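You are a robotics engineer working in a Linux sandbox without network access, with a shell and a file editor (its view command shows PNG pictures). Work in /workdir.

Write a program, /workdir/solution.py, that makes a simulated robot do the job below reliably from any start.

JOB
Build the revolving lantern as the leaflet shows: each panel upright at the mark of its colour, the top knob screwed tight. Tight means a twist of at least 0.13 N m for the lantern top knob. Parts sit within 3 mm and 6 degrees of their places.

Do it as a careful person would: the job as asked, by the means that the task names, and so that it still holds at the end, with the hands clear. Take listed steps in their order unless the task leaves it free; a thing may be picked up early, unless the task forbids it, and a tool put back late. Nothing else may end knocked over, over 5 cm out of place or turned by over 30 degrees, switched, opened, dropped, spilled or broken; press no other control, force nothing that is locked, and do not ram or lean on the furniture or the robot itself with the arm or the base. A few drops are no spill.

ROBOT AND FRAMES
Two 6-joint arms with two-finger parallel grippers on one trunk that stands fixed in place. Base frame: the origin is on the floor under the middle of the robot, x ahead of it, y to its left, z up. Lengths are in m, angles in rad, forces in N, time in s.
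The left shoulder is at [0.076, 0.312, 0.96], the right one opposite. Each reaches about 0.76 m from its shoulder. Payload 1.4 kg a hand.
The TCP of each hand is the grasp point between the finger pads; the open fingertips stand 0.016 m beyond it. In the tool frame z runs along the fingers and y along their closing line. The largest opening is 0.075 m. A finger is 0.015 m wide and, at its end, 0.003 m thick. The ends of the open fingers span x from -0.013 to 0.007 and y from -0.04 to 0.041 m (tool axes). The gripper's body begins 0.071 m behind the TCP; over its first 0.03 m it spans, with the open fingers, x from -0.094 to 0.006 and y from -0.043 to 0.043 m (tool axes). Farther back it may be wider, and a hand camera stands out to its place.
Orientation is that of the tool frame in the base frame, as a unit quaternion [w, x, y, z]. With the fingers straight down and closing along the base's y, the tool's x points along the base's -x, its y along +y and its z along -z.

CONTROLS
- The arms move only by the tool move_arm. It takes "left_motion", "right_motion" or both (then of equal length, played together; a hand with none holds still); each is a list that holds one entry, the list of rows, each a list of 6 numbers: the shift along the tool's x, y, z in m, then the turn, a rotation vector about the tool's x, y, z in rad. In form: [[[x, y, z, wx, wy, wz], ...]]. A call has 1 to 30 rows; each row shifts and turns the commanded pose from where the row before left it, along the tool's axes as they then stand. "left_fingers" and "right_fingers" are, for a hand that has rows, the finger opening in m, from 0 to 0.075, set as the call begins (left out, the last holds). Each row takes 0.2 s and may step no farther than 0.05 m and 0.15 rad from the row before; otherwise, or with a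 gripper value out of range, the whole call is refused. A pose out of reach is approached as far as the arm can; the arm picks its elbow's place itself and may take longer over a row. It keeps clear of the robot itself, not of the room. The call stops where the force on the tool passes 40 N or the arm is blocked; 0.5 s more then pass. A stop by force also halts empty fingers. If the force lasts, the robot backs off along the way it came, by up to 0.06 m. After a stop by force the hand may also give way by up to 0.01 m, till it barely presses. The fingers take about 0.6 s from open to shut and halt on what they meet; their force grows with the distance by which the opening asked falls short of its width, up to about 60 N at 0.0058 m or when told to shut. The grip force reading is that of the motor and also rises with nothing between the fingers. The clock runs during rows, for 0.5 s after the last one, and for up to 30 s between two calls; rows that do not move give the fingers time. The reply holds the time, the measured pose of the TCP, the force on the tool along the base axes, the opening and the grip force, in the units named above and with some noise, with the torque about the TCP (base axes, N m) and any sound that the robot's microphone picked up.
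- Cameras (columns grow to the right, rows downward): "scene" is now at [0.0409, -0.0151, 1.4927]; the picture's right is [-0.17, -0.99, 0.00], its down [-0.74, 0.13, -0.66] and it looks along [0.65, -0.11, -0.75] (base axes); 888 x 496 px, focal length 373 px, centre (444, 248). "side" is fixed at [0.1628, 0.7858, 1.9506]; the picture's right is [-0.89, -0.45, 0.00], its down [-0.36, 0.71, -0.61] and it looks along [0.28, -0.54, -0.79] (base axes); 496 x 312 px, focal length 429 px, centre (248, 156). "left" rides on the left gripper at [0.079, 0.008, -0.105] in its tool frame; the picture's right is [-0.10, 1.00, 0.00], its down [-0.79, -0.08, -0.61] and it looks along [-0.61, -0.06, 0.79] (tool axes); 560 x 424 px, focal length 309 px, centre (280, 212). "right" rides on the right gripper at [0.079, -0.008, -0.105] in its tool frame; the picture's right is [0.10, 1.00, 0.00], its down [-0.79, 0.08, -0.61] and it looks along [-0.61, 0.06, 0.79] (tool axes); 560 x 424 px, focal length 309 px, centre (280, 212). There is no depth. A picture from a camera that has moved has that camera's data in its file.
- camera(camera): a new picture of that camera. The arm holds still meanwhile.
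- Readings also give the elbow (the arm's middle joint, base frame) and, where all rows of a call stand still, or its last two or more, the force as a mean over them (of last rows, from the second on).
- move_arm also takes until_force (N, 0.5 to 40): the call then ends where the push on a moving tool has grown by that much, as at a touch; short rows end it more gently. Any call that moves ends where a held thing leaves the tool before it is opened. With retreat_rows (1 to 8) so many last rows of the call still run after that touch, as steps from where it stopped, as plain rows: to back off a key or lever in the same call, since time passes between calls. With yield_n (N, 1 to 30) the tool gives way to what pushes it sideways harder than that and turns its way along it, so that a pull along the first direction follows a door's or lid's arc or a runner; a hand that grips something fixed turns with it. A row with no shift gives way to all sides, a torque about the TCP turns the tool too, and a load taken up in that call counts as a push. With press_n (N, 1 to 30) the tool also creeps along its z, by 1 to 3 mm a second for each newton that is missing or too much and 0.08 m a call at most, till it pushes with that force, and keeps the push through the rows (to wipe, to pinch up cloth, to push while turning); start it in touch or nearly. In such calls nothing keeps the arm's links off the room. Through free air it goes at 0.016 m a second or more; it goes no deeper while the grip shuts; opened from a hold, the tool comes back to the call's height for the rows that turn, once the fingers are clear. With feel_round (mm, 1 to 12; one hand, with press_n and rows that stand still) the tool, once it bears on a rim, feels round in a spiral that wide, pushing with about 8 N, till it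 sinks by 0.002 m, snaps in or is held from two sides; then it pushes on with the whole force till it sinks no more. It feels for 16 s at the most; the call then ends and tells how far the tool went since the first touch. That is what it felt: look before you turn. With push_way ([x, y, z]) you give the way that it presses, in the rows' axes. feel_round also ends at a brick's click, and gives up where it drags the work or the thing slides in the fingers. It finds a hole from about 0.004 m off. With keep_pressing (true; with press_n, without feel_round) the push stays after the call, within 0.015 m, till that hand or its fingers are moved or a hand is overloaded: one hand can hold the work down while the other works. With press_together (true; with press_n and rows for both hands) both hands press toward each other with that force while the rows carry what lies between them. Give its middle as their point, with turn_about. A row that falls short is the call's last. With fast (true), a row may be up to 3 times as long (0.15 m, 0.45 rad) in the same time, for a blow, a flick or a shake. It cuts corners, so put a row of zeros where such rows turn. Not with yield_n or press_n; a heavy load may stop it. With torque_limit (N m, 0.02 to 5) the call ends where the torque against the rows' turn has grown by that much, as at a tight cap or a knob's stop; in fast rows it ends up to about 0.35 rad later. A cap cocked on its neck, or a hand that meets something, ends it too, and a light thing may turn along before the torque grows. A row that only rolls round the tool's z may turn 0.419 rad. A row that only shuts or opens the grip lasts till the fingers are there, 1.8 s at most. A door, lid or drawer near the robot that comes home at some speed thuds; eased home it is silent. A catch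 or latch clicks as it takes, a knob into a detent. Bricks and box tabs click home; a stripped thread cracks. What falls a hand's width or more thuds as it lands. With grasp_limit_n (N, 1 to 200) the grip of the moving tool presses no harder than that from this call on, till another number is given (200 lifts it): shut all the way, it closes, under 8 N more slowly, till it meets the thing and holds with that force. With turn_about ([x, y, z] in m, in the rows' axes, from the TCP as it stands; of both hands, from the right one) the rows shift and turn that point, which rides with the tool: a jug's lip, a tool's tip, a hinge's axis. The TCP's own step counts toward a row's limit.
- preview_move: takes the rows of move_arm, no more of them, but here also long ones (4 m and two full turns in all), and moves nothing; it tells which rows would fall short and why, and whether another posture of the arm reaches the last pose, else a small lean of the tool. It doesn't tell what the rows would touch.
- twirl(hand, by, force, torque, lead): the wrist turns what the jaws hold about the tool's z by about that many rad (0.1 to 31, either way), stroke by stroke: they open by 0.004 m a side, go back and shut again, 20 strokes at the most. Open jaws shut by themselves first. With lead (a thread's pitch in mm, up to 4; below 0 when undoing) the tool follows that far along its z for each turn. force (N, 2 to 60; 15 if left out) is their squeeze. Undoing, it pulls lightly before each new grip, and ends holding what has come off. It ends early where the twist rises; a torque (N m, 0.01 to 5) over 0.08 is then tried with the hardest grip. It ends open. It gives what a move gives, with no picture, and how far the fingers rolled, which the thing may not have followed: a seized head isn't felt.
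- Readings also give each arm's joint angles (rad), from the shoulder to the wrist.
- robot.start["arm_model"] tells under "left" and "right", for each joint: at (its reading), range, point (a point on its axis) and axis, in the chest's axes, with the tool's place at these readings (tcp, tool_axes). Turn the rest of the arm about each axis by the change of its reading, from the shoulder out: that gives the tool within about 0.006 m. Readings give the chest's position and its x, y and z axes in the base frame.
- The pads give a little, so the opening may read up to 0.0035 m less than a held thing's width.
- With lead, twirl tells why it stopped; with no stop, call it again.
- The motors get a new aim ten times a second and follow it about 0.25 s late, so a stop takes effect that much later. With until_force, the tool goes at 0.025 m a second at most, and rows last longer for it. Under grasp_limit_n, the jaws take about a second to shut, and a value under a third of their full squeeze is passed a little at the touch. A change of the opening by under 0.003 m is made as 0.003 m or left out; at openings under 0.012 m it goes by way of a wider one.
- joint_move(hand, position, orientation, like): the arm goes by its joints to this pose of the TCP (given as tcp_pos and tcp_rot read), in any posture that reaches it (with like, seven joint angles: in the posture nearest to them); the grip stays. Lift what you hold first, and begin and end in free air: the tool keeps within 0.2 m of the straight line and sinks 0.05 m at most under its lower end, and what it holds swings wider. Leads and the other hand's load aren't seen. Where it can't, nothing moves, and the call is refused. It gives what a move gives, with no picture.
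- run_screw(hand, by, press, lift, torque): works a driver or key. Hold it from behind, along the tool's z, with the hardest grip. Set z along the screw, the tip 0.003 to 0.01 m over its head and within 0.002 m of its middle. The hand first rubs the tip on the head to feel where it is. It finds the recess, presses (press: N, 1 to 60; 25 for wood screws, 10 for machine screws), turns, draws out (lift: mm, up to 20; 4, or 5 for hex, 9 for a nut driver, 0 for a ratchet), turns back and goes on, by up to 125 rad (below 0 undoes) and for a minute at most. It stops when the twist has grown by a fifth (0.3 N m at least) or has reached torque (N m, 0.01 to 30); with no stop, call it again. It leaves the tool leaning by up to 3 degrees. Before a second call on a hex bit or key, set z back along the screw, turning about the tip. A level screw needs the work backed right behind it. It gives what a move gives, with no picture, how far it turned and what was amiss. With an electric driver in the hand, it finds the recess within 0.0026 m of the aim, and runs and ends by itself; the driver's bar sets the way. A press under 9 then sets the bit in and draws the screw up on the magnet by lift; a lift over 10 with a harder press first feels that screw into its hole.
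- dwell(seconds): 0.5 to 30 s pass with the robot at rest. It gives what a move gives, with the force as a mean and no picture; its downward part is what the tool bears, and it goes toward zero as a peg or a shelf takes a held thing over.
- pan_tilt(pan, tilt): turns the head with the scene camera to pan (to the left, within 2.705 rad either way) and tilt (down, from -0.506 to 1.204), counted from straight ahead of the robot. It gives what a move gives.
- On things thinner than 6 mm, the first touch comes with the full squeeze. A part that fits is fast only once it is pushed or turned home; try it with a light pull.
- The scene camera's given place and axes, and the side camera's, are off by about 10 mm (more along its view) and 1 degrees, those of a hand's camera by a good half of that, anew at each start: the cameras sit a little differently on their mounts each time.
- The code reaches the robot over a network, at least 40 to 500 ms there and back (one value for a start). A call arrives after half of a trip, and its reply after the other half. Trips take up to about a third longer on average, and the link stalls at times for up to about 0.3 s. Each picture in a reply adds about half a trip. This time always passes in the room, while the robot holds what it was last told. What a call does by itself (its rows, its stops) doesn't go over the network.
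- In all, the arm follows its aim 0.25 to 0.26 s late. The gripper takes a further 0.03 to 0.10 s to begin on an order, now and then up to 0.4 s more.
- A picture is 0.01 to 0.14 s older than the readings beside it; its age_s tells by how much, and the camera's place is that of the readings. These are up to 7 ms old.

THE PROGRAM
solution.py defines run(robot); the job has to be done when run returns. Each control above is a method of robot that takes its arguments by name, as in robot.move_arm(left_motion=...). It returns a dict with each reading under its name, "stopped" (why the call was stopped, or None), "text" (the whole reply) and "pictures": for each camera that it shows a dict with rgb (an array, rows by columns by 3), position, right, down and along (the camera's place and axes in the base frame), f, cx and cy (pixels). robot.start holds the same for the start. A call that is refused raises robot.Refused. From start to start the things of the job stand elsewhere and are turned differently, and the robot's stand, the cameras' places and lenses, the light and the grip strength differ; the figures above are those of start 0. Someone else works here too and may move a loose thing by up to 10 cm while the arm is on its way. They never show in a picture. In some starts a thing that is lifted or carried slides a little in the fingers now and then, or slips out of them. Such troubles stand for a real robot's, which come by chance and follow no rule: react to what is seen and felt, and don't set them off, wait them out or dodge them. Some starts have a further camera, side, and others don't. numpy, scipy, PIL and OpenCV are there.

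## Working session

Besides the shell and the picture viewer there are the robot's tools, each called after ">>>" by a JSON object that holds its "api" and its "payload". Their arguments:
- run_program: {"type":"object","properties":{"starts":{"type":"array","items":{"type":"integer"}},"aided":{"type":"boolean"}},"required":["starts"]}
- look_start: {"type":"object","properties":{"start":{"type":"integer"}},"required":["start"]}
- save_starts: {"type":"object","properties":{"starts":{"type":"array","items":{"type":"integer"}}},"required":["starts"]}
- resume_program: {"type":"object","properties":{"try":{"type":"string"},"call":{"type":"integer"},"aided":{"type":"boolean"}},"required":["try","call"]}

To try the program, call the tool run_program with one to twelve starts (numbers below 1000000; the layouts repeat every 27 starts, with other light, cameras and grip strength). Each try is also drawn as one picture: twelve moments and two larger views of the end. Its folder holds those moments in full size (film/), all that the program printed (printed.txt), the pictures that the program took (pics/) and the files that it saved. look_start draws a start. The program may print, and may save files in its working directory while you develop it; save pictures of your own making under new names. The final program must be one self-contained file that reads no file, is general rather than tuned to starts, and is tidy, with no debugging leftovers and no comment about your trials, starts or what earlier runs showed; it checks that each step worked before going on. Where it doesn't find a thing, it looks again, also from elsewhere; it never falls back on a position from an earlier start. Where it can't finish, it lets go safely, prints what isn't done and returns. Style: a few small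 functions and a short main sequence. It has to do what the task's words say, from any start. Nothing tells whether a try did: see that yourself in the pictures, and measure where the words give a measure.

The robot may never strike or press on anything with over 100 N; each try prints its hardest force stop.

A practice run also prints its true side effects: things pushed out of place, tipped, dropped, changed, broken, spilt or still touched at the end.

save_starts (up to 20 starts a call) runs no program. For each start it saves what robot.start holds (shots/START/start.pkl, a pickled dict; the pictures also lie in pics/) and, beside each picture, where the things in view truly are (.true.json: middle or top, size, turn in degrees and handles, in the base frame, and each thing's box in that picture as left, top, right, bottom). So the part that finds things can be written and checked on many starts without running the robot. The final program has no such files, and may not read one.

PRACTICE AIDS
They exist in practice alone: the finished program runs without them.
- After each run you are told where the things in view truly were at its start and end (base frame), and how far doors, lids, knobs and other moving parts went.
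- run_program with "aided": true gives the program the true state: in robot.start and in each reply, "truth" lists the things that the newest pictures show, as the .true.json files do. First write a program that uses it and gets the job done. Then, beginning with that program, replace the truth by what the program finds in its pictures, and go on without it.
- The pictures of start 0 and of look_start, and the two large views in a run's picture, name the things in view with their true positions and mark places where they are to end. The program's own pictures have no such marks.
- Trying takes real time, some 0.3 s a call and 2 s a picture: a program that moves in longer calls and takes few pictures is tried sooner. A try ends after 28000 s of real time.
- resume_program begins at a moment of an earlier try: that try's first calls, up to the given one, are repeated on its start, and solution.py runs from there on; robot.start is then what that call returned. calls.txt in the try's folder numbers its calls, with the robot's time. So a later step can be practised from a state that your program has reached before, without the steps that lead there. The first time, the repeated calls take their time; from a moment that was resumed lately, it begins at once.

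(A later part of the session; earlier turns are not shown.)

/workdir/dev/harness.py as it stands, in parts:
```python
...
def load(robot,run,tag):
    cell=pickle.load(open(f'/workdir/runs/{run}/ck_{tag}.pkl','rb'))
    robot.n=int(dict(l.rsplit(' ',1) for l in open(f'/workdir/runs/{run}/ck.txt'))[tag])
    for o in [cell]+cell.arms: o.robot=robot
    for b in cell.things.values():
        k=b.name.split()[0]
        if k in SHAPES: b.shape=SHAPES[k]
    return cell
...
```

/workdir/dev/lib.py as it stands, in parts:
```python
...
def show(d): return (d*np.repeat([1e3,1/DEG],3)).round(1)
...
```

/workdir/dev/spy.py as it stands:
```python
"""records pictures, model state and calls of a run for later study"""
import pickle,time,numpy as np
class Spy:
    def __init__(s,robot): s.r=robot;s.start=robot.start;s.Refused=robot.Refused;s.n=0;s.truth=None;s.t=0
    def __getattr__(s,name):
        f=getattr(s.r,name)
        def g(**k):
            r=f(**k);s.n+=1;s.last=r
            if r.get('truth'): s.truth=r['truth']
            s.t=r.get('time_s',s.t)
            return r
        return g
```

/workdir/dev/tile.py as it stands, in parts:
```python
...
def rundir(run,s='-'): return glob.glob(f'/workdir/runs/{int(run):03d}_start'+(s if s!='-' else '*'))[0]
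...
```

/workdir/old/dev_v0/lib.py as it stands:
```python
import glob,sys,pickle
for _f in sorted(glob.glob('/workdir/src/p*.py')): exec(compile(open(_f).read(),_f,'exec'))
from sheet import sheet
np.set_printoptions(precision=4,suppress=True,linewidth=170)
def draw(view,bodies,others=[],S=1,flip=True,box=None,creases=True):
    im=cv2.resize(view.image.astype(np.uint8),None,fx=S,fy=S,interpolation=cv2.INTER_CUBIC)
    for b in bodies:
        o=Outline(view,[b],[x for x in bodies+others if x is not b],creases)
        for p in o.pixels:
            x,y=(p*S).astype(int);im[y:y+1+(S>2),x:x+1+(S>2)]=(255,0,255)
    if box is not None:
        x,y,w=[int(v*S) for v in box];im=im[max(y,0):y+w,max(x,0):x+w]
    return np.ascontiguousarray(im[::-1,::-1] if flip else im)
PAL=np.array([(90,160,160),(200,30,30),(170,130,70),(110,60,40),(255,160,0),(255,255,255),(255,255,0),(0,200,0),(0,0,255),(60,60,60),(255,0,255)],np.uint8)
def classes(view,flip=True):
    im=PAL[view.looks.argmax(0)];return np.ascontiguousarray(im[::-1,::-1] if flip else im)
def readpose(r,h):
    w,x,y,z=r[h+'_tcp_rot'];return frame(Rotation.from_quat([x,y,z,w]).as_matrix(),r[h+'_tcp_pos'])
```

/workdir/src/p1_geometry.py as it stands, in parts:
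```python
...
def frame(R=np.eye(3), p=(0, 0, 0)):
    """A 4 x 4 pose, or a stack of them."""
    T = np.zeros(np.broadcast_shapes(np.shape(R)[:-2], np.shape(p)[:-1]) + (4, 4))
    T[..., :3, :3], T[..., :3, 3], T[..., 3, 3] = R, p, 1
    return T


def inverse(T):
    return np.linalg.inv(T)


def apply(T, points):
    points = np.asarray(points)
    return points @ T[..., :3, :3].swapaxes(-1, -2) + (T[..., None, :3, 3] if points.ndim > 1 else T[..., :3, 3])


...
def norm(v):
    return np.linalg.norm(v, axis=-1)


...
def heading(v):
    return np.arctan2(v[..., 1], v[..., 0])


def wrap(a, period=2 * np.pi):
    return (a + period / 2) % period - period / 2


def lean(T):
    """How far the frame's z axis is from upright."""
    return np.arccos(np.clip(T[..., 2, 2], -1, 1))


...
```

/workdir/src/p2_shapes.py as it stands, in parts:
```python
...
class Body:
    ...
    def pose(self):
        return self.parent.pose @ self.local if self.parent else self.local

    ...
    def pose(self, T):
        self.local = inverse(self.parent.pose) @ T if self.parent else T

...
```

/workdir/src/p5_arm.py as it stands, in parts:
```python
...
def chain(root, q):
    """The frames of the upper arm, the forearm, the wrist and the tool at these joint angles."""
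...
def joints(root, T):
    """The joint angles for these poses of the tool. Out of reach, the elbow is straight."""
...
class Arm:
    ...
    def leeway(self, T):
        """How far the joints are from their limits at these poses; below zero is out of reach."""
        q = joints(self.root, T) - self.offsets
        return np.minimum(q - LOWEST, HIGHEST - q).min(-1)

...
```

View /tmp/a.jpg

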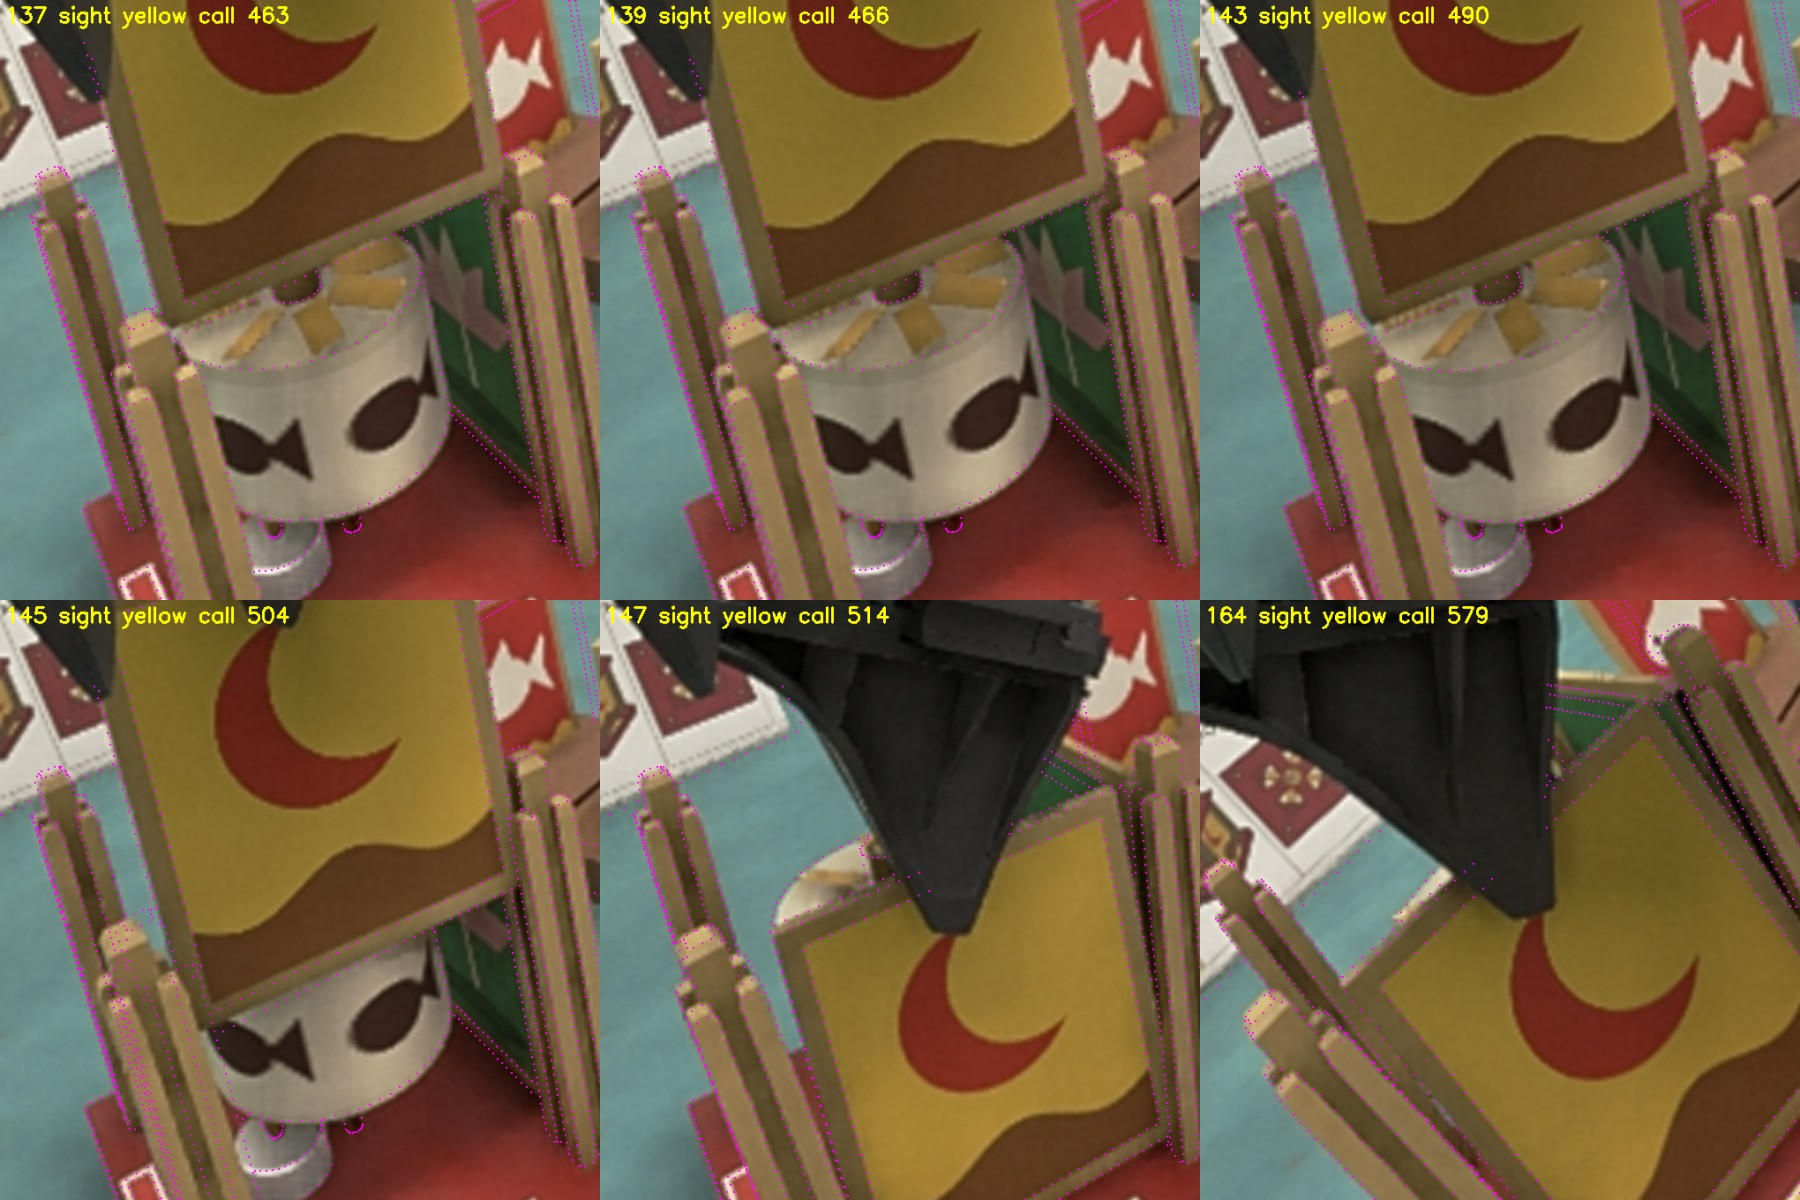

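```bash
cd /workdir; cat > /tmp/t17.py <<'E'
import sys;sys.path.insert(0,'/workdir/dev')
from tile import *
TN=dict(red='carp',yellow='moon',green='lotus',blue='boat')
for run,s in (26,'30'),(27,'31'),(28,'33'),(28,'35'),(28,'36'):
  d=rundir(run,s);L=[l.split() for l in open(d+'/views.txt')]
  print(run,s)
  for l in [l for l in L if l[1]=='sight' and l[2] in TN][::2]:
    n=int(l[0]);name=l[2]
    k=pickle.load(open(f'{d}/v/{n:03d}.pkl','rb'))
    B={b[0]:b[1] for b in k['bodies']};P={b[0]:b[2] for b in k['bodies']};T=k['truth'] or [];tb=[t for t in T if t['name']=='lantern base'];tr=[t for t in T if t['name']==TN[name]+' panel']
    if not(tb and tr) or P[name]!='hand': continue
    tools=[chain(np.array([.06,.3*sd,.96]),q)[-1] for (q,w,m),sd in zip(k['arms'],(1,-1))]
    i=int(np.argmin([norm(t[:3,3]-B[name][:3,3]) for t in tools]));loc=inverse(tools[i])@B[name]
    nrm=loc[:3,1]*np.sign(loc[1,1]);off=nrm@loc[:3,3]
    h=heading(B['base'][:3,0]);h=h+wrap(tb[0]['yaw']*DEG-h,np.pi/2)
    R=rz(h);ps=[t for t in T if t['name']=='grooved post']
    c0=np.array(tb[0]['centre'])
    f=(np.array(tr[0]['centre'])-c0)@R*1e3
    Lb=inverse(B['base'])@B[name];est=apply(Lb,SHAPES['red'].middle)*1e3
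    ny=(inverse(B['base'])@tools[i])[:3,1]
    print(' ',n,name,'LR'[i],'z',round(est[2]-83),'in hand: off',round(off*1e3,1),'nx,nz',(nrm[[0,2]]/DEG).round(1),'| est-true along tool y',round((est-f)[:2]@ny[:2],1),'yaw',round(wrap(heading(Lb[:3,0])/DEG-tr[0]['yaw']+h/DEG,90),1),'tilt est/true',round(lean(Lb)/DEG,1),tr[0]['tilt'],'w',round(k['arms'][i][1]*1e3,1))
E
python3 /tmp/t17.py
```

```text
26 30
27 31
  86 green L z 156 in hand: off -34.7 nx,nz [ 52.9 -17.1] | est-true along tool y -1.0 yaw 0.1 tilt est/true 5.8 5 w 75.0
  88 green L z 143 in hand: off -41.3 nx,nz [ 52.3 -13.9] | est-true along tool y -0.8 yaw 0.3 tilt est/true 0.2 1 w 75.0
  90 green R z 127 in hand: off 0.2 nx,nz [0.3 0.1] | est-true along tool y -1.3 yaw 0.3 tilt est/true 0.7 0 w 3.0
  92 green R z 129 in hand: off 0.3 nx,nz [0.2 0.1] | est-true along tool y -1.1 yaw -0.0 tilt est/true 0.2 1 w 3.0
  94 green R z 92 in hand: off 0.4 nx,nz [0.3 0.2] | est-true along tool y -0.8 yaw -0.1 tilt est/true 0.4 1 w 3.0
  101 yellow R z 156 in hand: off -0.1 nx,nz [ 0.1 -0.1] | est-true along tool y 0.2 yaw -0.0 tilt est/true 1.5 2 w 3.0
  103 yellow R z 142 in hand: off -0.1 nx,nz [ 0.  -0.1] | est-true along tool y 0.4 yaw 0.3 tilt est/true 0.2 1 w 3.0
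  105 yellow R z 141 in hand: off -0.2 nx,nz [ 0.  -0.1] | est-true along tool y -0.2 yaw 0.4 tilt est/true 0.3 1 w 3.0
  107 yellow R z 126 in hand: off -0.1 nx,nz [-0. -0.] | est-true along tool y -0.0 yaw -0.2 tilt est/true 0.1 1 w 3.0
  109 yellow R z 92 in hand: off 0.0 nx,nz [0.  0.1] | est-true along tool y 0.0 yaw 0.2 tilt est/true 0.0 0 w 3.0
  116 blue R z 155 in hand: off 1.5 nx,nz [ 0.8 -3.4] | est-true along tool y 1.0 yaw 4.3 tilt est/true 1.6 4 w 3.0
  118 blue R z 140 in hand: off 2.5 nx,nz [ 1.5 -2.9] | est-true along tool y 0.5 yaw 4.6 tilt est/true 0.5 3 w 3.0
  120 blue R z 127 in hand: off 3.1 nx,nz [ 2.6 -2.6] | est-true along tool y 4.0 yaw 3.1 tilt est/true 2.2 2 w 3.0
  122 blue R z 127 in hand: off 3.1 nx,nz [ 2.7 -2.7] | est-true along tool y 4.4 yaw 3.9 tilt est/true 0.2 0 w 3.0
  124 blue R z 94 in hand: off 0.4 nx,nz [ 0.  -0.2] | est-true along tool y 1.4 yaw 0.4 tilt est/true 0.2 0 w 3.0
  131 red R z 152 in hand: off 0.1 nx,nz [-0.2 -0.9] | est-true along tool y 0.7 yaw 0.2 tilt est/true 3.9 4 w 3.2
  133 red R z 141 in hand: off -0.1 nx,nz [-0.6 -0.8] | est-true along tool y 1.5 yaw -0.6 tilt est/true 0.4 2 w 3.2
  135 red R z 144 in hand: off -0.3 nx,nz [-0.9 -0.8] | est-true along tool y 0.2 yaw -0.2 tilt est/true 2.2 3 w 3.2
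  137 red R z 143 in hand: off 0.3 nx,nz [-0.8 -0.5] | est-true along tool y -0.1 yaw -0.2 tilt est/true 3.6 1 w 3.2
  139 red R z 143 in hand: off 0.2 nx,nz [-0.8 -0.5] | est-true along tool y 0.4 yaw 0.1 tilt est/true 0.2 3 w 3.2
  141 red R z 141 in hand: off 0.2 nx,nz [-0.7 -0.5] | est-true along tool y -0.1 yaw 0.2 tilt est/true 0.2 3 w 3.2
  143 red R z 141 in hand: off 0.3 nx,nz [-0.7 -0.5] | est-true along tool y -0.0 yaw -0.2 tilt est/true 0.1 3 w 3.2
  145 red R z 143 in hand: off 0.2 nx,nz [-0.7 -0.5] | est-true along tool y 0.1 yaw 0.2 tilt est/true 0.1 3 w 3.2
  147 red R z 141 in hand: off 0.1 nx,nz [-0.7 -0.6] | est-true along tool y -0.1 yaw -0.1 tilt est/true 1.1 3 w 3.2
  149 red R z 140 in hand: off -0.1 nx,nz [-0.7 -0.7] | est-true along tool y 1.0 yaw -0.1 tilt est/true 2.2 2 w 3.2
  151 red R z 141 in hand: off -0.2 nx,nz [-0.8 -0.7] | est-true along tool y 0.6 yaw 0.0 tilt est/true 0.7 1 w 3.2
  153 red R z 139 in hand: off -0.3 nx,nz [-0.8 -0.8] | est-true along tool y 0.8 yaw 0.2 tilt est/true 2.0 1 w 3.2
  157 red L z 154 in hand: off 20.9 nx,nz [27.9  9. ] | est-true along tool y 2.1 yaw -0.7 tilt est/true 5.5 2 w 75.0
  159 red R z 142 in hand: off 0.4 nx,nz [-1.3 -0.3] | est-true along tool y 0.6 yaw -1.0 tilt est/true 0.5 4 w 3.2
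  161 red R z 141 in hand: off 0.6 nx,nz [-1.2 -0.3] | est-true along tool y 1.3 yaw -0.9 tilt est/true 0.2 4 w 3.2
  163 red R z 142 in hand: off 0.7 nx,nz [-1.1 -0.3] | est-true along tool y 1.1 yaw -1.2 tilt est/true 0.4 4 w 3.2
  165 red R z 142 in hand: off 0.6 nx,nz [-1.2 -0.4] | est-true along tool y 1.4 yaw -1.1 tilt est/true 0.3 4 w 3.2
  167 red R z 143 in hand: off 0.5 nx,nz [-1.1 -0.4] | est-true along tool y 1.1 yaw -1.0 tilt est/true 0.1 4 w 3.2
  169 red R z 141 in hand: off 0.6 nx,nz [-1.1 -0.4] | est-true along tool y 1.3 yaw -0.9 tilt est/true 0.4 4 w 3.2
  171 red R z 143 in hand: off 0.4 nx,nz [-1.2 -0.4] | est-true along tool y 1.5 yaw -1.1 tilt est/true 0.2 4 w 3.2
  175 red R z 159 in hand: off -0.2 nx,nz [-0.1  0.3] | est-true along tool y -0.2 yaw -0.6 tilt est/true 4.9 5 w 3.2
  177 red R z 144 in hand: off -0.3 nx,nz [-0.1  0.2] | est-true along tool y -0.5 yaw -0.1 tilt est/true 0.2 0 w 3.2
  179 red R z 143 in hand: off 0.8 nx,nz [ 0.1 -0.5] | est-true along tool y 1.5 yaw 0.4 tilt est/true 1.2 0 w 3.2
  181 red R z 144 in hand: off 0.9 nx,nz [ 0.1 -0.5] | est-true along tool y 1.3 yaw 0.8 tilt est/true 0.1 1 w 3.2
  183 red R z 125 in hand: off 0.8 nx,nz [ 0.1 -0.5] | est-true along tool y 1.1 yaw 1.0 tilt est/true 0.2 1 w 3.2
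  185 red R z 92 in hand: off 0.7 nx,nz [ 0.1 -0.5] | est-true along tool y 1.5 yaw 1.0 tilt est/true 0.1 1 w 3.2
  189 red R z 159 in hand: off 0.1 nx,nz [-1.  -0.5] | est-true along tool y -0.6 yaw -0.1 tilt est/true 1.9 2 w 3.2
  191 red R z 145 in hand: off -0.6 nx,nz [-1.3 -0.7] | est-true along tool y 0.1 yaw -0.3 tilt est/true 1.7 4 w 3.2
  193 red R z 142 in hand: off -0.7 nx,nz [-1.4 -0.8] | est-true along tool y 0.3 yaw -0.3 tilt est/true 0.3 6 w 3.2
  195 red R z 143 in hand: off -1.1 nx,nz [-1.6 -0.9] | est-true along tool y -0.1 yaw -1.3 tilt est/true 0.2 6 w 3.2
  197 red R z 144 in hand: off -1.5 nx,nz [-1.4 -1.2] | est-true along tool y 0.5 yaw -0.7 tilt est/true 0.2 7 w 3.2
  199 red R z 144 in hand: off -1.9 nx,nz [-1.3 -1.3] | est-true along tool y 0.6 yaw -0.6 tilt est/true 0.8 7 w 3.2
  201 red R z 142 in hand: off -2.0 nx,nz [-1.1 -1.4] | est-true along tool y 0.1 yaw -0.4 tilt est/true 0.4 7 w 3.2
  203 red R z 142 in hand: off -2.1 nx,nz [-1.2 -1.5] | est-true along tool y 0.2 yaw -0.1 tilt est/true 2.1 10 w 3.2
  205 red R z 139 in hand: off -1.7 nx,nz [-1.2 -1.3] | est-true along tool y 0.1 yaw 0.1 tilt est/true 0.6 8 w 3.2
  207 red R z 141 in hand: off -1.7 nx,nz [-1.3 -1.2] | est-true along tool y -0.2 yaw -0.3 tilt est/true 0.2 8 w 3.2
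  209 red R z 143 in hand: off -1.9 nx,nz [-1.4 -1.3] | est-true along tool y 0.1 yaw -0.0 tilt est/true 0.7 7 w 3.2
  211 red R z 137 in hand: off -1.1 nx,nz [-1.2 -1. ] | est-true along tool y 1.1 yaw -0.8 tilt est/true 1.2 8 w 3.2
  213 red R z 139 in hand: off -0.9 nx,nz [-1.6 -0.8] | est-true along tool y 0.7 yaw -0.6 tilt est/true 0.4 7 w 3.2
  217 red R z 157 in hand: off -0.7 nx,nz [-0.6 -0.9] | est-true along tool y 0.5 yaw 0.2 tilt est/true 2.2 8 w 3.2
  219 red R z 140 in hand: off -0.3 nx,nz [-0.8 -0.8] | est-true along tool y 0.8 yaw -0.4 tilt est/true 1.1 5 w 3.2
  221 red R z 135 in hand: off 1.0 nx,nz [-0.4 -0.4] | est-true along tool y 1.9 yaw 0.0 tilt est/true 2.1 5 w 3.2
  223 red R z 145 in hand: off 0.1 nx,nz [-0.8 -0.6] | est-true along tool y 1.4 yaw -0.1 tilt est/true 1.4 3 w 3.2
  225 red R z 135 in hand: off 1.1 nx,nz [-0.4 -0.4] | est-true along tool y 2.2 yaw 0.1 tilt est/true 1.4 4 w 3.2
  227 red R z 146 in hand: off -0.0 nx,nz [-0.8 -0.7] | est-true along tool y 0.6 yaw -0.1 tilt est/true 1.8 3 w 3.2
  229 red R z 137 in hand: off 1.1 nx,nz [-0.4 -0.4] | est-true along tool y 2.0 yaw 0.2 tilt est/true 2.1 4 w 3.2
  231 red R z 144 in hand: off -0.1 nx,nz [-0.8 -0.7] | est-true along tool y 0.6 yaw -0.1 tilt est/true 1.3 3 w 3.2
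  233 red R z 143 in hand: off -0.2 nx,nz [-0.7 -0.8] | est-true along tool y 1.1 yaw -0.1 tilt est/true 0.5 4 w 3.2
  235 red R z 138 in hand: off 1.0 nx,nz [-0.5 -0.4] | est-true along tool y 1.2 yaw -0.0 tilt est/true 1.9 5 w 3.2
  237 red R z 145 in hand: off 0.2 nx,nz [-0.7 -0.6] | est-true along tool y 0.9 yaw 0.2 tilt est/true 1.0 3 w 3.2
  239 red R z 143 in hand: off -0.2 nx,nz [-0.7 -0.8] | est-true along tool y 0.5 yaw -0.3 tilt est/true 0.7 4 w 3.2
  241 red R z 143 in hand: off -0.2 nx,nz [-0.8 -0.8] | est-true along tool y 0.6 yaw 0.1 tilt est/true 0.1 4 w 3.2
  243 red R z 138 in hand: off 1.0 nx,nz [-0.5 -0.4] | est-true along tool y 1.8 yaw 0.1 tilt est/true 1.7 4 w 3.2
  245 red R z 141 in hand: off 1.2 nx,nz [-0.4 -0.4] | est-true along tool y 1.7 yaw -0.0 tilt est/true 0.5 3 w 3.2
  249 red L z 161 in hand: off 80.9 nx,nz [-29.8  37.2] | est-true along tool y 0.4 yaw 1.0 tilt est/true 2.9 4 w 75.0
  251 red R z 143 in hand: off 0.5 nx,nz [ 0.2 -0.5] | est-true along tool y 1.2 yaw 0.8 tilt est/true 0.3 1 w 3.2
  253 red R z 139 in hand: off 0.3 nx,nz [ 0.2 -0.3] | est-true along tool y 0.7 yaw -0.1 tilt est/true 0.3 1 w 3.2
  255 red R z 144 in hand: off 0.4 nx,nz [ 0.1 -0.5] | est-true along tool y 0.7 yaw 0.2 tilt est/true 0.4 0 w 3.2
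  257 red R z 125 in hand: off 0.3 nx,nz [0.2 0.1] | est-true along tool y -0.4 yaw 0.8 tilt est/true 0.7 1 w 3.2
  259 red R z 127 in hand: off 0.3 nx,nz [ 0.3 -0. ] | est-true along tool y -0.1 yaw 0.1 tilt est/true 0.2 0 w 3.2
  261 red R z 96 in hand: off 0.3 nx,nz [ 0.4 -0.1] | est-true along tool y -0.2 yaw 0.8 tilt est/true 0.0 0 w 3.2
28 33
  116 green R z 157 in hand: off 0.0 nx,nz [-0.3 -0. ] | est-true along tool y 0.2 yaw -0.8 tilt est/true 5.6 6 w 3.1
  118 green R z 142 in hand: off -0.1 nx,nz [-0.2 -0.2] | est-true along tool y 0.0 yaw -0.4 tilt est/true 0.1 1 w 3.1
  120 green R z 127 in hand: off -0.2 nx,nz [-0.3 -0.1] | est-true along tool y 0.0 yaw -0.0 tilt est/true 0.1 1 w 3.1
  122 green R z 94 in hand: off -0.1 nx,nz [-0.2 -0. ] | est-true along tool y 0.0 yaw 0.0 tilt est/true 0.3 1 w 3.1
  130 yellow R z 161 in hand: off 0.3 nx,nz [0.2 0.2] | est-true along tool y 0.3 yaw -0.3 tilt est/true 2.5 2 w 3.1
  132 yellow R z 142 in hand: off 0.3 nx,nz [0.1 0.2] | est-true along tool y 0.4 yaw 0.1 tilt est/true 0.1 0 w 3.1
  134 yellow R z 142 in hand: off 0.3 nx,nz [0.2 0.2] | est-true along tool y 0.5 yaw 0.1 tilt est/true 0.4 0 w 3.1
  136 yellow R z 129 in hand: off 1.6 nx,nz [ 1.5 -0.8] | est-true along tool y 2.7 yaw 1.6 tilt est/true 0.3 0 w 3.1
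  138 yellow R z 127 in hand: off 1.6 nx,nz [ 1.6 -0.8] | est-true along tool y 2.4 yaw 1.3 tilt est/true 0.2 0 w 3.1
  140 yellow R z 127 in hand: off 2.0 nx,nz [ 2.1 -1. ] | est-true along tool y 2.6 yaw 1.5 tilt est/true 0.0 0 w 3.1
  142 yellow R z 128 in hand: off 2.3 nx,nz [ 2.4 -1.1] | est-true along tool y 2.3 yaw 2.4 tilt est/true 0.3 0 w 3.1
  144 yellow R z 96 in hand: off 2.4 nx,nz [ 2.6 -1.1] | est-true along tool y 2.7 yaw 1.9 tilt est/true 0.4 0 w 3.1
  146 yellow R z 6 in hand: off 0.9 nx,nz [1.3 0.3] | est-true along tool y 1.1 yaw 0.8 tilt est/true 0.4 1 w 3.1
  153 yellow R z 163 in hand: off 2.0 nx,nz [ 2.1 -1.1] | est-true along tool y 2.0 yaw 2.0 tilt est/true 1.6 2 w 3.1
  155 yellow R z 141 in hand: off 1.0 nx,nz [ 1.1 -0.6] | est-true along tool y 1.1 yaw 1.1 tilt est/true 0.1 0 w 3.1
  157 yellow R z 143 in hand: off 0.8 nx,nz [ 0.8 -0.4] | est-true along tool y 0.9 yaw 0.5 tilt est/true 0.5 1 w 3.1
  159 yellow R z 125 in hand: off 1.0 nx,nz [ 1.  -0.6] | est-true along tool y 1.5 yaw 1.1 tilt est/true 0.4 0 w 3.1
  161 yellow R z 95 in hand: off 1.4 nx,nz [ 1.8 -0.9] | est-true along tool y 1.8 yaw 1.5 tilt est/true 0.7 1 w 3.1
  163 yellow R z 6 in hand: off 0.9 nx,nz [1.4 0.2] | est-true along tool y 0.8 yaw 0.5 tilt est/true 1.0 2 w 3.1
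28 35
  116 green R z 161 in hand: off 0.0 nx,nz [ 0.2 -0. ] | est-true along tool y -0.6 yaw 0.4 tilt est/true 6.4 6 w 3.1
  118 green R z 142 in hand: off 0.0 nx,nz [0.3 0. ] | est-true along tool y 0.3 yaw 0.7 tilt est/true 0.7 1 w 3.1
  120 green R z 126 in hand: off 0.1 nx,nz [0.4 0. ] | est-true along tool y 0.2 yaw 0.1 tilt est/true 0.6 1 w 3.1
  122 green R z 96 in hand: off 0.1 nx,nz [ 0.5 -0. ] | est-true along tool y -0.0 yaw 0.3 tilt est/true 0.6 0 w 3.1
  129 yellow R z 160 in hand: off 0.6 nx,nz [ 0.5 -0.4] | est-true along tool y -0.6 yaw 1.3 tilt est/true 1.5 2 w 3.1
  131 yellow R z 141 in hand: off 0.1 nx,nz [ 0.2 -0.1] | est-true along tool y 0.5 yaw -0.4 tilt est/true 0.6 1 w 3.1
  133 yellow R z 143 in hand: off 0.1 nx,nz [ 0.2 -0. ] | est-true along tool y 0.3 yaw -0.6 tilt est/true 0.1 0 w 3.1
  135 yellow R z 125 in hand: off 0.1 nx,nz [ 0.1 -0.2] | est-true along tool y 0.6 yaw 0.5 tilt est/true 0.2 0 w 3.1
  137 yellow R z 93 in hand: off 0.1 nx,nz [0.3 0. ] | est-true along tool y 0.6 yaw -0.1 tilt est/true 0.6 0 w 3.1
  144 blue R z 157 in hand: off 0.7 nx,nz [ 0.7 -0.6] | est-true along tool y -0.1 yaw 0.5 tilt est/true 0.6 1 w 3.1
  146 blue R z 140 in hand: off 0.1 nx,nz [ 0.1 -0. ] | est-true along tool y -0.7 yaw 0.2 tilt est/true 0.3 1 w 3.1
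  148 blue R z 126 in hand: off 0.1 nx,nz [ 0.1 -0.1] | est-true along tool y -0.2 yaw 0.1 tilt est/true 0.1 1 w 3.1
  150 blue R z 92 in hand: off 0.1 nx,nz [0.2 0.2] | est-true along tool y -0.6 yaw 0.0 tilt est/true 0.6 1 w 3.1
  157 red R z 158 in hand: off -0.2 nx,nz [-0.2 -0.3] | est-true along tool y 0.2 yaw 0.4 tilt est/true 1.5 2 w 3.1
  159 red R z 142 in hand: off -0.1 nx,nz [-0.1 -0.1] | est-true along tool y -0.0 yaw 0.6 tilt est/true 0.5 1 w 3.1
  161 red R z 125 in hand: off -0.1 nx,nz [-0.1 -0. ] | est-true along tool y 0.3 yaw -0.2 tilt est/true 0.1 0 w 3.1
  163 red R z 91 in hand: off 0.0 nx,nz [0.1 0.1] | est-true along tool y 0.4 yaw 0.3 tilt est/true 0.3 0 w 3.1
28 36
  101 green R z 158 in hand: off -0.1 nx,nz [-0.3  0.1] | est-true along tool y -0.1 yaw -0.2 tilt est/true 5.2 6 w 3.0
  103 green R z 138 in hand: off 0.2 nx,nz [0.1 0.2] | est-true along tool y -0.2 yaw -0.5 tilt est/true 0.4 0 w 3.0
  105 green R z 127 in hand: off 0.1 nx,nz [0.1 0.2] | est-true along tool y -0.6 yaw 0.1 tilt est/true 0.3 0 w 3.0
  107 green R z 96 in hand: off -0.0 nx,nz [-0.1  0.2] | est-true along tool y 0.2 yaw -0.1 tilt est/true 0.3 0 w 3.0
  117 yellow R z 156 in hand: off 0.7 nx,nz [ 0.5 -0.6] | est-true along tool y -1.2 yaw 0.1 tilt est/true 3.0 5 w 3.0
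  119 yellow R z 140 in hand: off 1.4 nx,nz [ 1.  -0.6] | est-true along tool y -0.6 yaw 1.0 tilt est/true 0.4 2 w 3.0
  121 yellow R z 143 in hand: off 1.4 nx,nz [ 1.  -0.6] | est-true along tool y -1.0 yaw 1.0 tilt est/true 0.3 1 w 3.0
  123 yellow R z 126 in hand: off 1.1 nx,nz [ 1.1 -0.7] | est-true along tool y 1.0 yaw 0.4 tilt est/true 0.9 2 w 3.0
  125 yellow R z 92 in hand: off 1.1 nx,nz [ 0.6 -0.5] | est-true along tool y 2.4 yaw 1.1 tilt est/true 0.9 1 w 3.0
  132 blue R z 155 in hand: off 0.4 nx,nz [ 0.2 -1.8] | est-true along tool y 1.7 yaw 0.6 tilt est/true 2.2 1 w 3.0
  134 blue R z 141 in hand: off 0.5 nx,nz [ 0.3 -1.8] | est-true along tool y 1.0 yaw 1.2 tilt est/true 0.0 2 w 3.0
  136 blue R z 142 in hand: off 0.3 nx,nz [ 0.2 -1.9] | est-true along tool y 1.3 yaw 1.1 tilt est/true 0.1 2 w 3.0
  138 blue R z 126 in hand: off 0.7 nx,nz [ 0.5 -1.6] | est-true along tool y 0.6 yaw 1.2 tilt est/true 0.1 2 w 3.0
  140 blue R z 127 in hand: off 0.2 nx,nz [ 0.3 -2. ] | est-true along tool y 0.3 yaw 0.5 tilt est/true 0.6 2 w 3.0
  142 blue R z 94 in hand: off 0.5 nx,nz [ 0.6 -1.6] | est-true along tool y 1.9 yaw 1.5 tilt est/true 0.9 2 w 3.0
  144 blue R z 5 in hand: off -0.1 nx,nz [-0.3 -0.1] | est-true along tool y 0.9 yaw -0.0 tilt est/true 0.7 1 w 3.0
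```

```bash
cd /workdir; cat > /tmp/t18.py <<'E'
import sys;sys.path.insert(0,'/workdir/dev')
from tile import *
for run,s in (27,'31'),(28,'33'),(28,'35'),(28,'36'):
  d=rundir(run,s);L=[l.split() for l in open(d+'/views.txt')]
  print(run,s);last=None
  for l in [l for l in L if l[1]=='sight' and l[2] not in MARKS][::2]:
    n=int(l[0]);name=' '.join(l[2:-2])
    k=pickle.load(open(f'{d}/v/{n:03d}.pkl','rb'))
    B={b[0]:b[1] for b in k['bodies']};P={b[0]:b[2] for b in k['bodies']}
    if P[name]!='hand': continue
    tools=[chain(np.array([.06,.3*sd,.96]),q)[-1] for (q,w,m),sd in zip(k['arms'],(1,-1))]
    i=int(np.argmin([w for q,w,m in k['arms']]));loc=inverse(tools[i])@B[name]
    g=apply(loc,np.array(GRIPS[name.split()[0]].points[0])*MM)
    if name!=last: print('\n ',name,'LR'[i],end=': ');last=name
    print('(%.1f %.1f%s)'%(g[1]*1e3,loc[1,2]/DEG,' %.1f'%(wrap(np.arctan2(loc[1,0],loc[1,1]),np.pi/2)/DEG) if 'post' in name else ''),end=' ')
  print()
E
python3 /tmp/t18.py; grep -h -A40 "reach drum" runs/028_start35/printed.txt | awk '/== drum/{exit} 1' | cut -c1-170
```

```text
27 31

  light R: (0.3 -0.1) (0.2 -0.2) (0.3 0.2) 
  drum R: (0.2 0.1) (0.2 0.1) (0.2 0.1) (0.2 0.2) (0.2 0.3) 
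  post 1 L: (0.0 0.6 0.8) (-0.0 0.6 0.7) 
  post 2 L: (-0.0 -0.2 0.7) (0.0 -0.2 1.2) 
  post 3 L: (-0.2 0.1 -1.1) (-0.2 0.1 -1.4) 
  post 4 L: (-0.1 0.4 -1.0) (-0.2 0.4 -1.5) 
  roof L: (-0.2 -0.5) (-0.2 -0.4) (-0.2 -0.4) 
  knob L: (-0.0 -0.1) (0.0 -0.7) (-0.1 -0.6) (-0.1 -0.8) 
28 33

  light L: (-0.1 -0.2) (-0.1 -0.1) 
  drum L: (-0.2 -0.3) (-0.2 -0.1) (-0.1 -0.1) (-0.3 -0.1) (-0.2 -0.1) (-0.2 -0.1) (-0.2 -0.1) (-0.2 -0.1) (-0.3 -0.3) 
  post 1 L: (-0.2 -0.8 -0.8) (-0.1 -0.8 -0.5) (-0.1 -0.7 -0.4) 
  post 2 L: (0.0 -0.5 0.6) (-0.1 -0.5 0.6) (-0.1 -0.5 0.1) (0.0 -0.4 0.9) 
  post 3 L: (-0.4 -0.4 -3.4) (-0.5 -0.4 -3.7) 
  post 4 L: (0.1 0.1 0.9) (0.0 0.1 0.6) (0.0 0.1 0.6) 
28 35

  light L: (-0.4 0.0) (-0.3 -0.1) 
  drum R: (0.2 -0.1) (0.1 -0.1) (-0.0 -0.3) (0.0 -0.1) (0.1 -0.0) (0.1 -0.1) (0.0 -0.1) (0.1 -0.1) (0.1 -0.1) (0.1 -0.0) (0.1 -0.0) (0.1 -0.1) (0.1 -0.0) (0.1 -0.1) (0.1 -0.0) (0.1 0.0) (0.2 0.1) (0.2 -0.0) 
  post 1 L: (-0.3 -1.1 0.0) (-0.2 -1.0 0.0) 
  post 2 L: (-0.3 -0.3 -0.8) (-0.3 -0.2 -0.9) 
  post 3 L: (-0.2 -0.0 0.5) (-0.2 -0.1 0.3) 
  post 4 L: (-0.7 -0.8 -1.6) (-0.6 -0.8 -1.1) (-0.4 -0.6 -1.1) 
  roof L: (-0.2 -0.4) (-0.2 -0.4) (-0.2 -0.4) 
  knob R: (0.1 0.2) (0.2 0.1) (0.5 -1.1) (0.3 -0.7) (0.5 -1.3) 
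28 36

  light R: (0.1 -0.1) (0.1 0.1) (0.1 -0.1) 
  drum R: (0.0 0.0) (0.0 0.0) (-0.0 -0.0) (0.0 0.0) 
  post 1 L: (-0.4 -0.9 -0.8) (-0.6 -0.8 -2.4) (-0.8 -0.8 -3.1) (-0.6 -0.6 -2.5) 
  post 2 L: (-0.2 -0.7 -0.1) (-0.2 -0.6 -0.0) (-0.2 -0.4 0.4) (-0.2 -0.3 -0.2) 
  post 3 R: (0.0 -0.3 -0.6) (0.1 -0.3 0.4) (0.1 -0.3 0.2) 
  post 4 L: (-0.2 -0.4 -0.8) (-0.3 -0.3 -1.3) 
 reach drum right tilt 30 change [-0.3  0.2  1.3 -0.7 -0.3 -1.5] 0.86
  sight 0.9 0.86 slid [ 0.5  0.1  0.6  1.7 -0.6  2.5] base [ 3.9  2.9 -3.2] miss [  1.8  -3.5 137.7  -0.3   0.6   2.1] []
  sight 0.88 0.87 slid [-0.   0.1  0.1  0.4  0.1  0.7] base [ 0.1 -0.9 -0.4] miss [ -0.    1.4 126.8   0.    0.1   0.6] []
  sight 0.88 0.75 slid [-0.   0.3 -0.1  0.9  0.   1.1] base [0.2 1.  2.5] miss [ 0.1 -3.5 69.5  1.6 -0.6  2.4] []
  sight 0.89 0.77 slid [ 0.  -0.1 -0.  -0.5 -0.  -0.7] base [-0.8  1.9  1. ] miss [ 2.3 -1.8 70.4  1.1 -0.3 -0.1] []
  sight 0.91 0.87 slid [-0.  -0.1  0.1 -0.1 -0.1  0.1] base [ 2.6 -1.6 -3. ] miss [-1.8 -0.2 73.6  0.1  0.3 -1. ] []
  poke 64 [ 0.2 -0.5 67.8] 8.5 [ 3.3 -0.2 66.   0.1 -0.9 -0.4]
  poke 64 [ 0.2  0.7 68.3] 6 [ 2.8  0.3 66.  -0.1 -0.8  0.1]
  sight 0.89 0.78 slid [-0.   0.1 -0.   0.6  0.   0.9] base [-3.4  1.2  2.9] miss [ 3.1  1.9 67.4 -0.3 -0.   2. ] []
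  sight 0.89 0.88 slid [ 0.   0.2  0.   1.7 -0.1  2.9] base [ 0.  -0.5 -0.3] miss [-0.6 -1.3 72.1  0.5  0.5  4. ] []
  sight 0.89 0.72 slid [-0.   0.   0.   0.3  0.   0.5] base [ 2.5 -0.1 -1.8] miss [-2.1 -1.1 72.7 -0.3 -0.1 -0.2] []
  sight 0.92 0.86 slid [ 0.   0.  -0.  -0.  -0.  -0.1] base [-1.7  0.4  1.9] miss [ 2.5  0.7 70.2 -0.5  0.1  0.2] []
  poke 64 [ 0.2 -0.9 67.5] 8.5 [ 5.  -0.9 63.2 -0.1 -1.  -0.3]
  poke 64 [ 1.2  1.8 68.5] 8.5 [ 4.2  0.8 63.3  0.2 -0.7 -0. ]
  sight 0.88 0.83 slid [-0.   0.   0.1  0.3  0.   0.6] base [-1.2  0.   0.3] miss [ 0.  -0.3 69.6  0.6  0.3  1.2] []
  sight 0.94 0.82 slid [ 0.  -0.  -0.  -0.1  0.  -0.1] base [ 3.2 -0.7 -2.6] miss [-1.4 -1.5 74.6  0.1 -0.  -0.9] []
  sight 0.87 0.8 slid [-0.   0.  -0.   0.5  0.   0.7] base [-2.8  1.   2.4] miss [ 0.9  0.9 66.4 -0.4 -0.2  1.6] []
  sight 0.91 0.83 slid [ 0.  -0.   0.  -0.3 -0.1 -0.4] base [ 2.2 -1.5 -2.4] miss [-1.6 -0.  75.   0.1  0.1 -1.2] []
  poke 64 [-0.6 -0.3 68.9] 8.5 [ 2.6  1.2 65.5  0.1 -1.1 -0.4]
  poke 64 [-1.  -0.4 68. ] 3.5 [ 2.8 -0.1 65.6  0.  -0.7 -0. ]
  sight 0.86 0.81 slid [ 0.  -0.   0.  -0.2 -0.2 -0.3] base [ 2.3 -0.4 -0.8] miss [-1.1 -0.6 72.4 -0.1  0.1 -0.8] []
  poke 64 [-0.3  0.6 68.5] 3.5 [ 3.2  0.2 66.5  0.  -0.6 -0.1]
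  poke 64 [-0.5 -1.4 67.3] 3.5 [ 2.1 -0.6 66.4  0.1 -0.7 -0.1]
Trying again: the drum does not go in.
 [base 0.89/208 5] [stand 0.87/215 2] [rack 0.77/238 1] [roof 0.99/109 1] [knob 0.89/13 8]
  sight 0.87 0.84 slid [ 0.1 -0.   0.1 -0.  -0.3  0. ] base [ 2.9  2.3 -3.7] miss [ -0.9  -3.6 145.3  -0.1   0.7  -0.5] []
  sight 0.87 0.83 slid [-0. -0.  0. -0.  0.  0.] base [1.7 0.8 0.2] miss [  0.   -1.5 125.2  -0.1  -0.   -0.5] []
  sight 0.87 0.78 slid [-0.  -0.   0.   0.2 -0.   0.4] base [ 0.   0.1 -0.2] miss [ 0.3  0.7 73.  -0.3 -0.   0.6] []
  poke 64 [ 0.5 -0.4 68.6] 8.5 [ 1.7 -0.2 64.1 -0.2 -0.6 -0.2]
  poke 64 [ 0.   0.3 67.3] 6 [-0.2  0.4 58.3 -0.2 -0.1  0.1]
  sight 0.86 0.79 slid [ 0.   0.  -0.1  0.4 -0.1  0.4] base [-0.  -0.1 -0.1] miss [-0.5 -0.3 42.   0.2  0.   0.8] []
  down [ 0.6  0.5 -1.1  0.1 -0.2  0.2]
  sight 0.88 0.86 slid [-0.3  0.6  1.9 -0.1  0.1 -2.2] base [-0.1  0.6  0.6] miss [ 0.4 -0.6 -1.9  0.1 -0.1  2.2] []
  TRUE base [0.343, -0.042, 0.83] 86.0 0 [  0. 180.]
  TRUE drum [ 0. -1.] -128.0 0 [ 62. 130.]
```

```bash
cd /workdir; grep "drum" runs/028_start35/views.txt | tr '\n' ';' | cut -c1-900; N=$(grep "sight drum" runs/028_start35/views.txt | sed -n '7,12p' | cut -d' ' -f1 | tr '\n' ',' | sed 's/,$//'); echo $N; python3 dev/tile.py 28 35 $N
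```

```text
15 inspect drum call 41;16 inspect drum call 43;33 reach drum call 119;35 sight drum call 129;36 sight drum call 129;37 sight drum call 133;38 sight drum call 133;39 sight drum call 137;40 sight drum call 137;41 sight drum call 140;42 sight drum call 140;43 sight drum call 143;44 sight drum call 143;45 sight drum call 157;46 sight drum call 157;47 sight drum call 161;48 sight drum call 161;49 sight drum call 165;50 sight drum call 165;51 sight drum call 168;52 sight drum call 168;53 sight drum call 185;54 sight drum call 185;55 sight drum call 188;56 sight drum call 188;57 sight drum call 192;58 sight drum call 192;59 sight drum call 196;60 sight drum call 196;61 sight drum call 211;62 sight drum call 211;65 sight drum call 228;66 sight drum call 228;67 sight drum call 232;68 sight drum call 232;69 sight drum call 236;70 sight drum call 236;71 sight drum call 256;72 sight drum call 256;7
41,42,43,44,45,46
```

View /tmp/a.jpg

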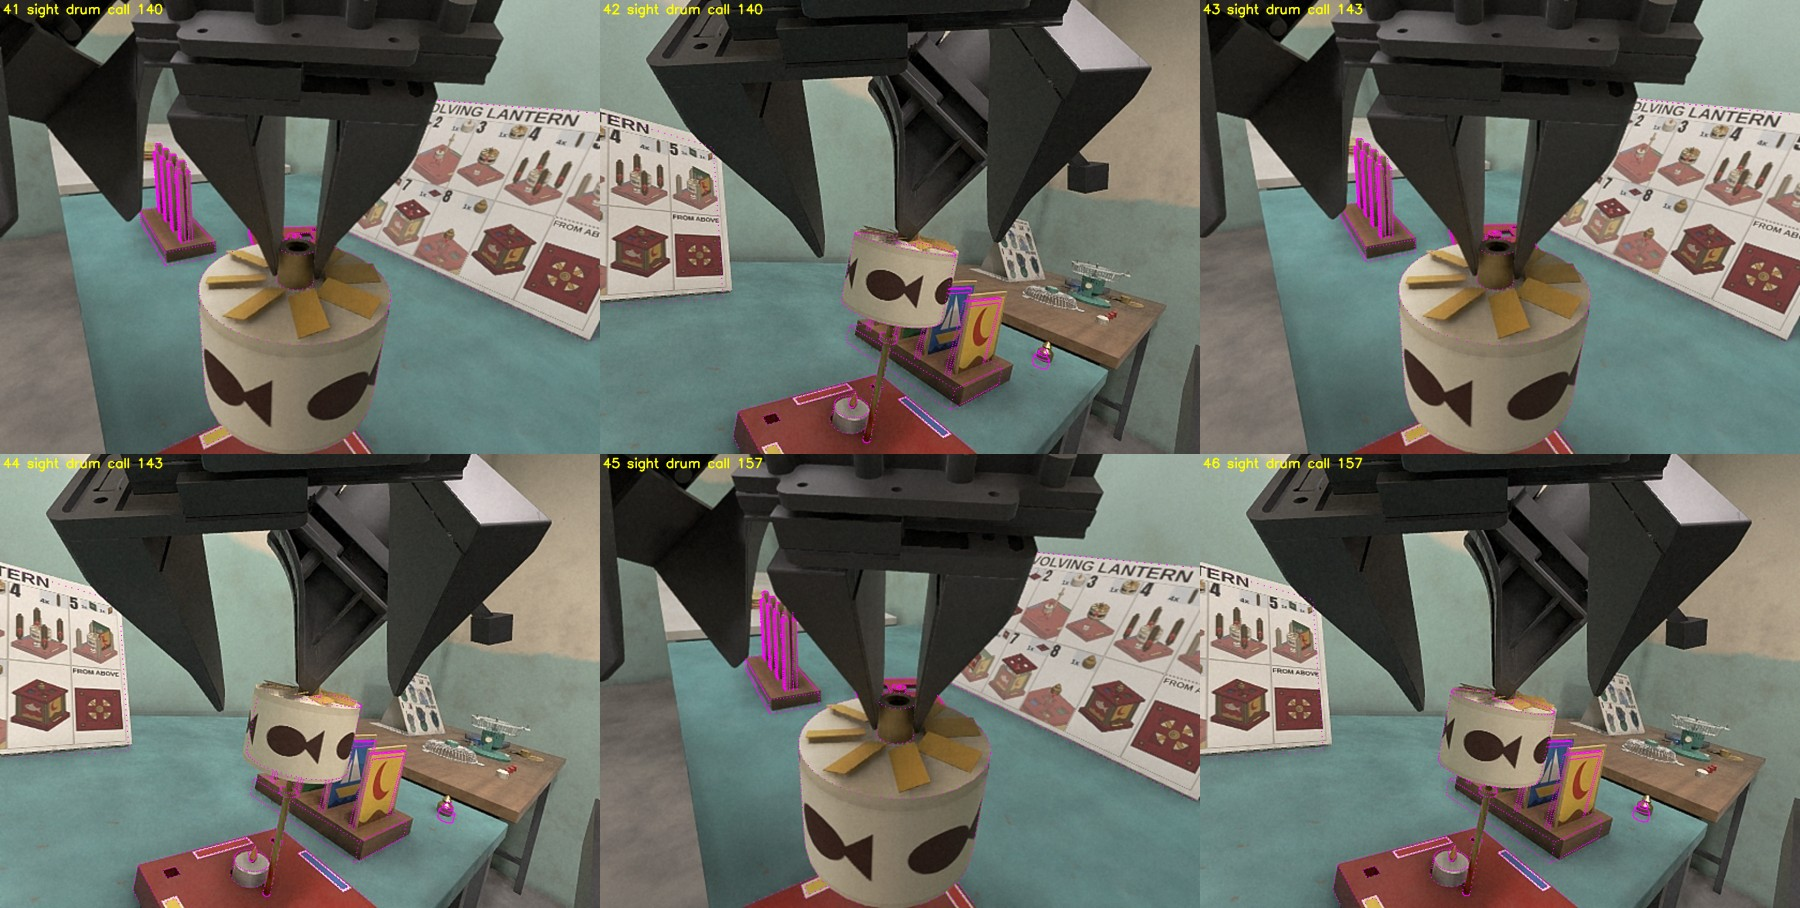

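```bash
cd /workdir/dev; cat > /tmp/t19.py <<'E'
import sys;sys.path.insert(0,'/workdir/dev')
from harness import *
c=pickle.load(open('/workdir/runs/028_start35/ck_round.pkl','rb'))
a=c.plan.arm;print(a.name,a.q,a.offsets,a.trim,show(gap(a.reading,a.aim)),a.leeway(a.pose))
for r in np.arange(-4,4.1,.25):
    T=a.pose@frame(rz(r));q=joints(a.root,T)-a.offsets;print(r,q.round(2),a.leeway(T).round(2))
E
python3 /tmp/t19.py; sed -n 695,712p ../runs/028_start35/calls.txt; ls ../runs/028_start35/film
```

```text
right [0.6416 0.4374 1.4893 1.2252 0.0013 1.7343] [ 0.0255  0.0019  0.0019 -0.0239  0.0035  0.0152] [-0.0013 -0.0042 -0.0028  0.0038  0.0011  0.0046] [-2.8 -3.6  1.6 -0.3  0.3 -0.4] 0.2859079833544713
-4.0 [ 0.83  0.38  1.56  1.23 -0.   -2.07] -0.01
-3.75 [ 0.84  0.43  1.5   1.24  0.   -1.81] 0.25
-3.5 [ 0.84  0.47  1.44  1.26  0.   -1.56] 0.27
-3.25 [ 0.84  0.51  1.37  1.29  0.   -1.31] 0.25
-3.0 [ 0.83  0.56  1.31  1.31 -0.   -1.07] 0.23
-2.75 [ 0.81  0.6   1.25  1.33 -0.   -0.84] 0.2
-2.5 [ 0.79  0.63  1.19  1.35 -0.   -0.61] 0.19
-2.25 [ 0.77  0.65  1.16  1.36 -0.   -0.38] 0.17
-2.0 [ 0.74  0.66  1.13  1.37 -0.   -0.15] 0.16
-1.75 [ 0.72  0.67  1.13  1.37 -0.    0.07] 0.16
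-1.5 [ 0.69  0.66  1.15  1.37 -0.    0.3 ] 0.17
-1.25 [ 0.67  0.63  1.18  1.35 -0.    0.52] 0.18
-1.0 [ 0.65  0.6   1.23  1.34 -0.    0.75] 0.2
-0.75 [ 0.63  0.57  1.29  1.31 -0.    0.99] 0.22
-0.5 [ 0.62  0.52  1.36  1.29 -0.    1.22] 0.24
-0.25 [ 0.61  0.48  1.42  1.27 -0.    1.47] 0.27
0.0 [ 0.62  0.44  1.49  1.25 -0.    1.72] 0.29
0.25 [ 0.62  0.39  1.55  1.23 -0.    1.98] 0.08
0.5 [ 0.64  0.36  1.6   1.22 -0.    2.24] -0.18
0.75 [ 0.66  0.33  1.63  1.21 -0.    2.52] -0.46
1.0 [ 0.69  0.31  1.66  1.2  -0.    2.79] -0.73
1.25 [ 0.72  0.3   1.67  1.2  -0.    3.07] -1.02
1.5 [ 0.75  0.31  1.66  1.2  -0.   -2.93] -0.87
1.75 [ 0.78  0.32  1.64  1.21 -0.   -2.65] -0.59
2.0 [ 0.81  0.35  1.61  1.21 -0.   -2.37] -0.31
2.25 [ 0.83  0.38  1.57  1.23 -0.   -2.11] -0.05
2.5 [ 0.84  0.42  1.51  1.24  0.   -1.84] 0.22
2.75 [ 0.84  0.46  1.45  1.26  0.   -1.59] 0.27
3.0 [ 0.84  0.51  1.38  1.28  0.   -1.34] 0.25
3.25 [ 0.83  0.55  1.31  1.31 -0.   -1.1 ] 0.23
3.5 [ 0.81  0.59  1.25  1.33 -0.   -0.87] 0.21
3.75 [ 0.79  0.62  1.2   1.35 -0.   -0.64] 0.19
4.0 [ 0.77  0.65  1.16  1.36 -0.   -0.41] 0.17
695 1258.2 s move_arm
696 1258.3 s camera
697 1260.0 s move_arm
698 1262.2 s move_arm
699 1263.8 s move_arm
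700 1263.9 s camera
701 1328.0 s twirl
702 1328.1 s camera
703 1329.5 s move_arm
704 1332.1 s move_arm
705 1334.3 s move_arm
706 1334.4 s camera
707 1405.7 s twirl
708 1405.8 s camera
709 1410.3 s twirl
710 1410.4 s camera
711 1412.0 s move_arm
712 1413.8 s move_arm
00_0s.png
01_57s.png
02_97s.png
03_192s.png
04_303s.png
05_454s.png
06_607s.png
07_703s.png
08_818s.png
09_1044s.png
10_1167s.png
11_1451s.png
```

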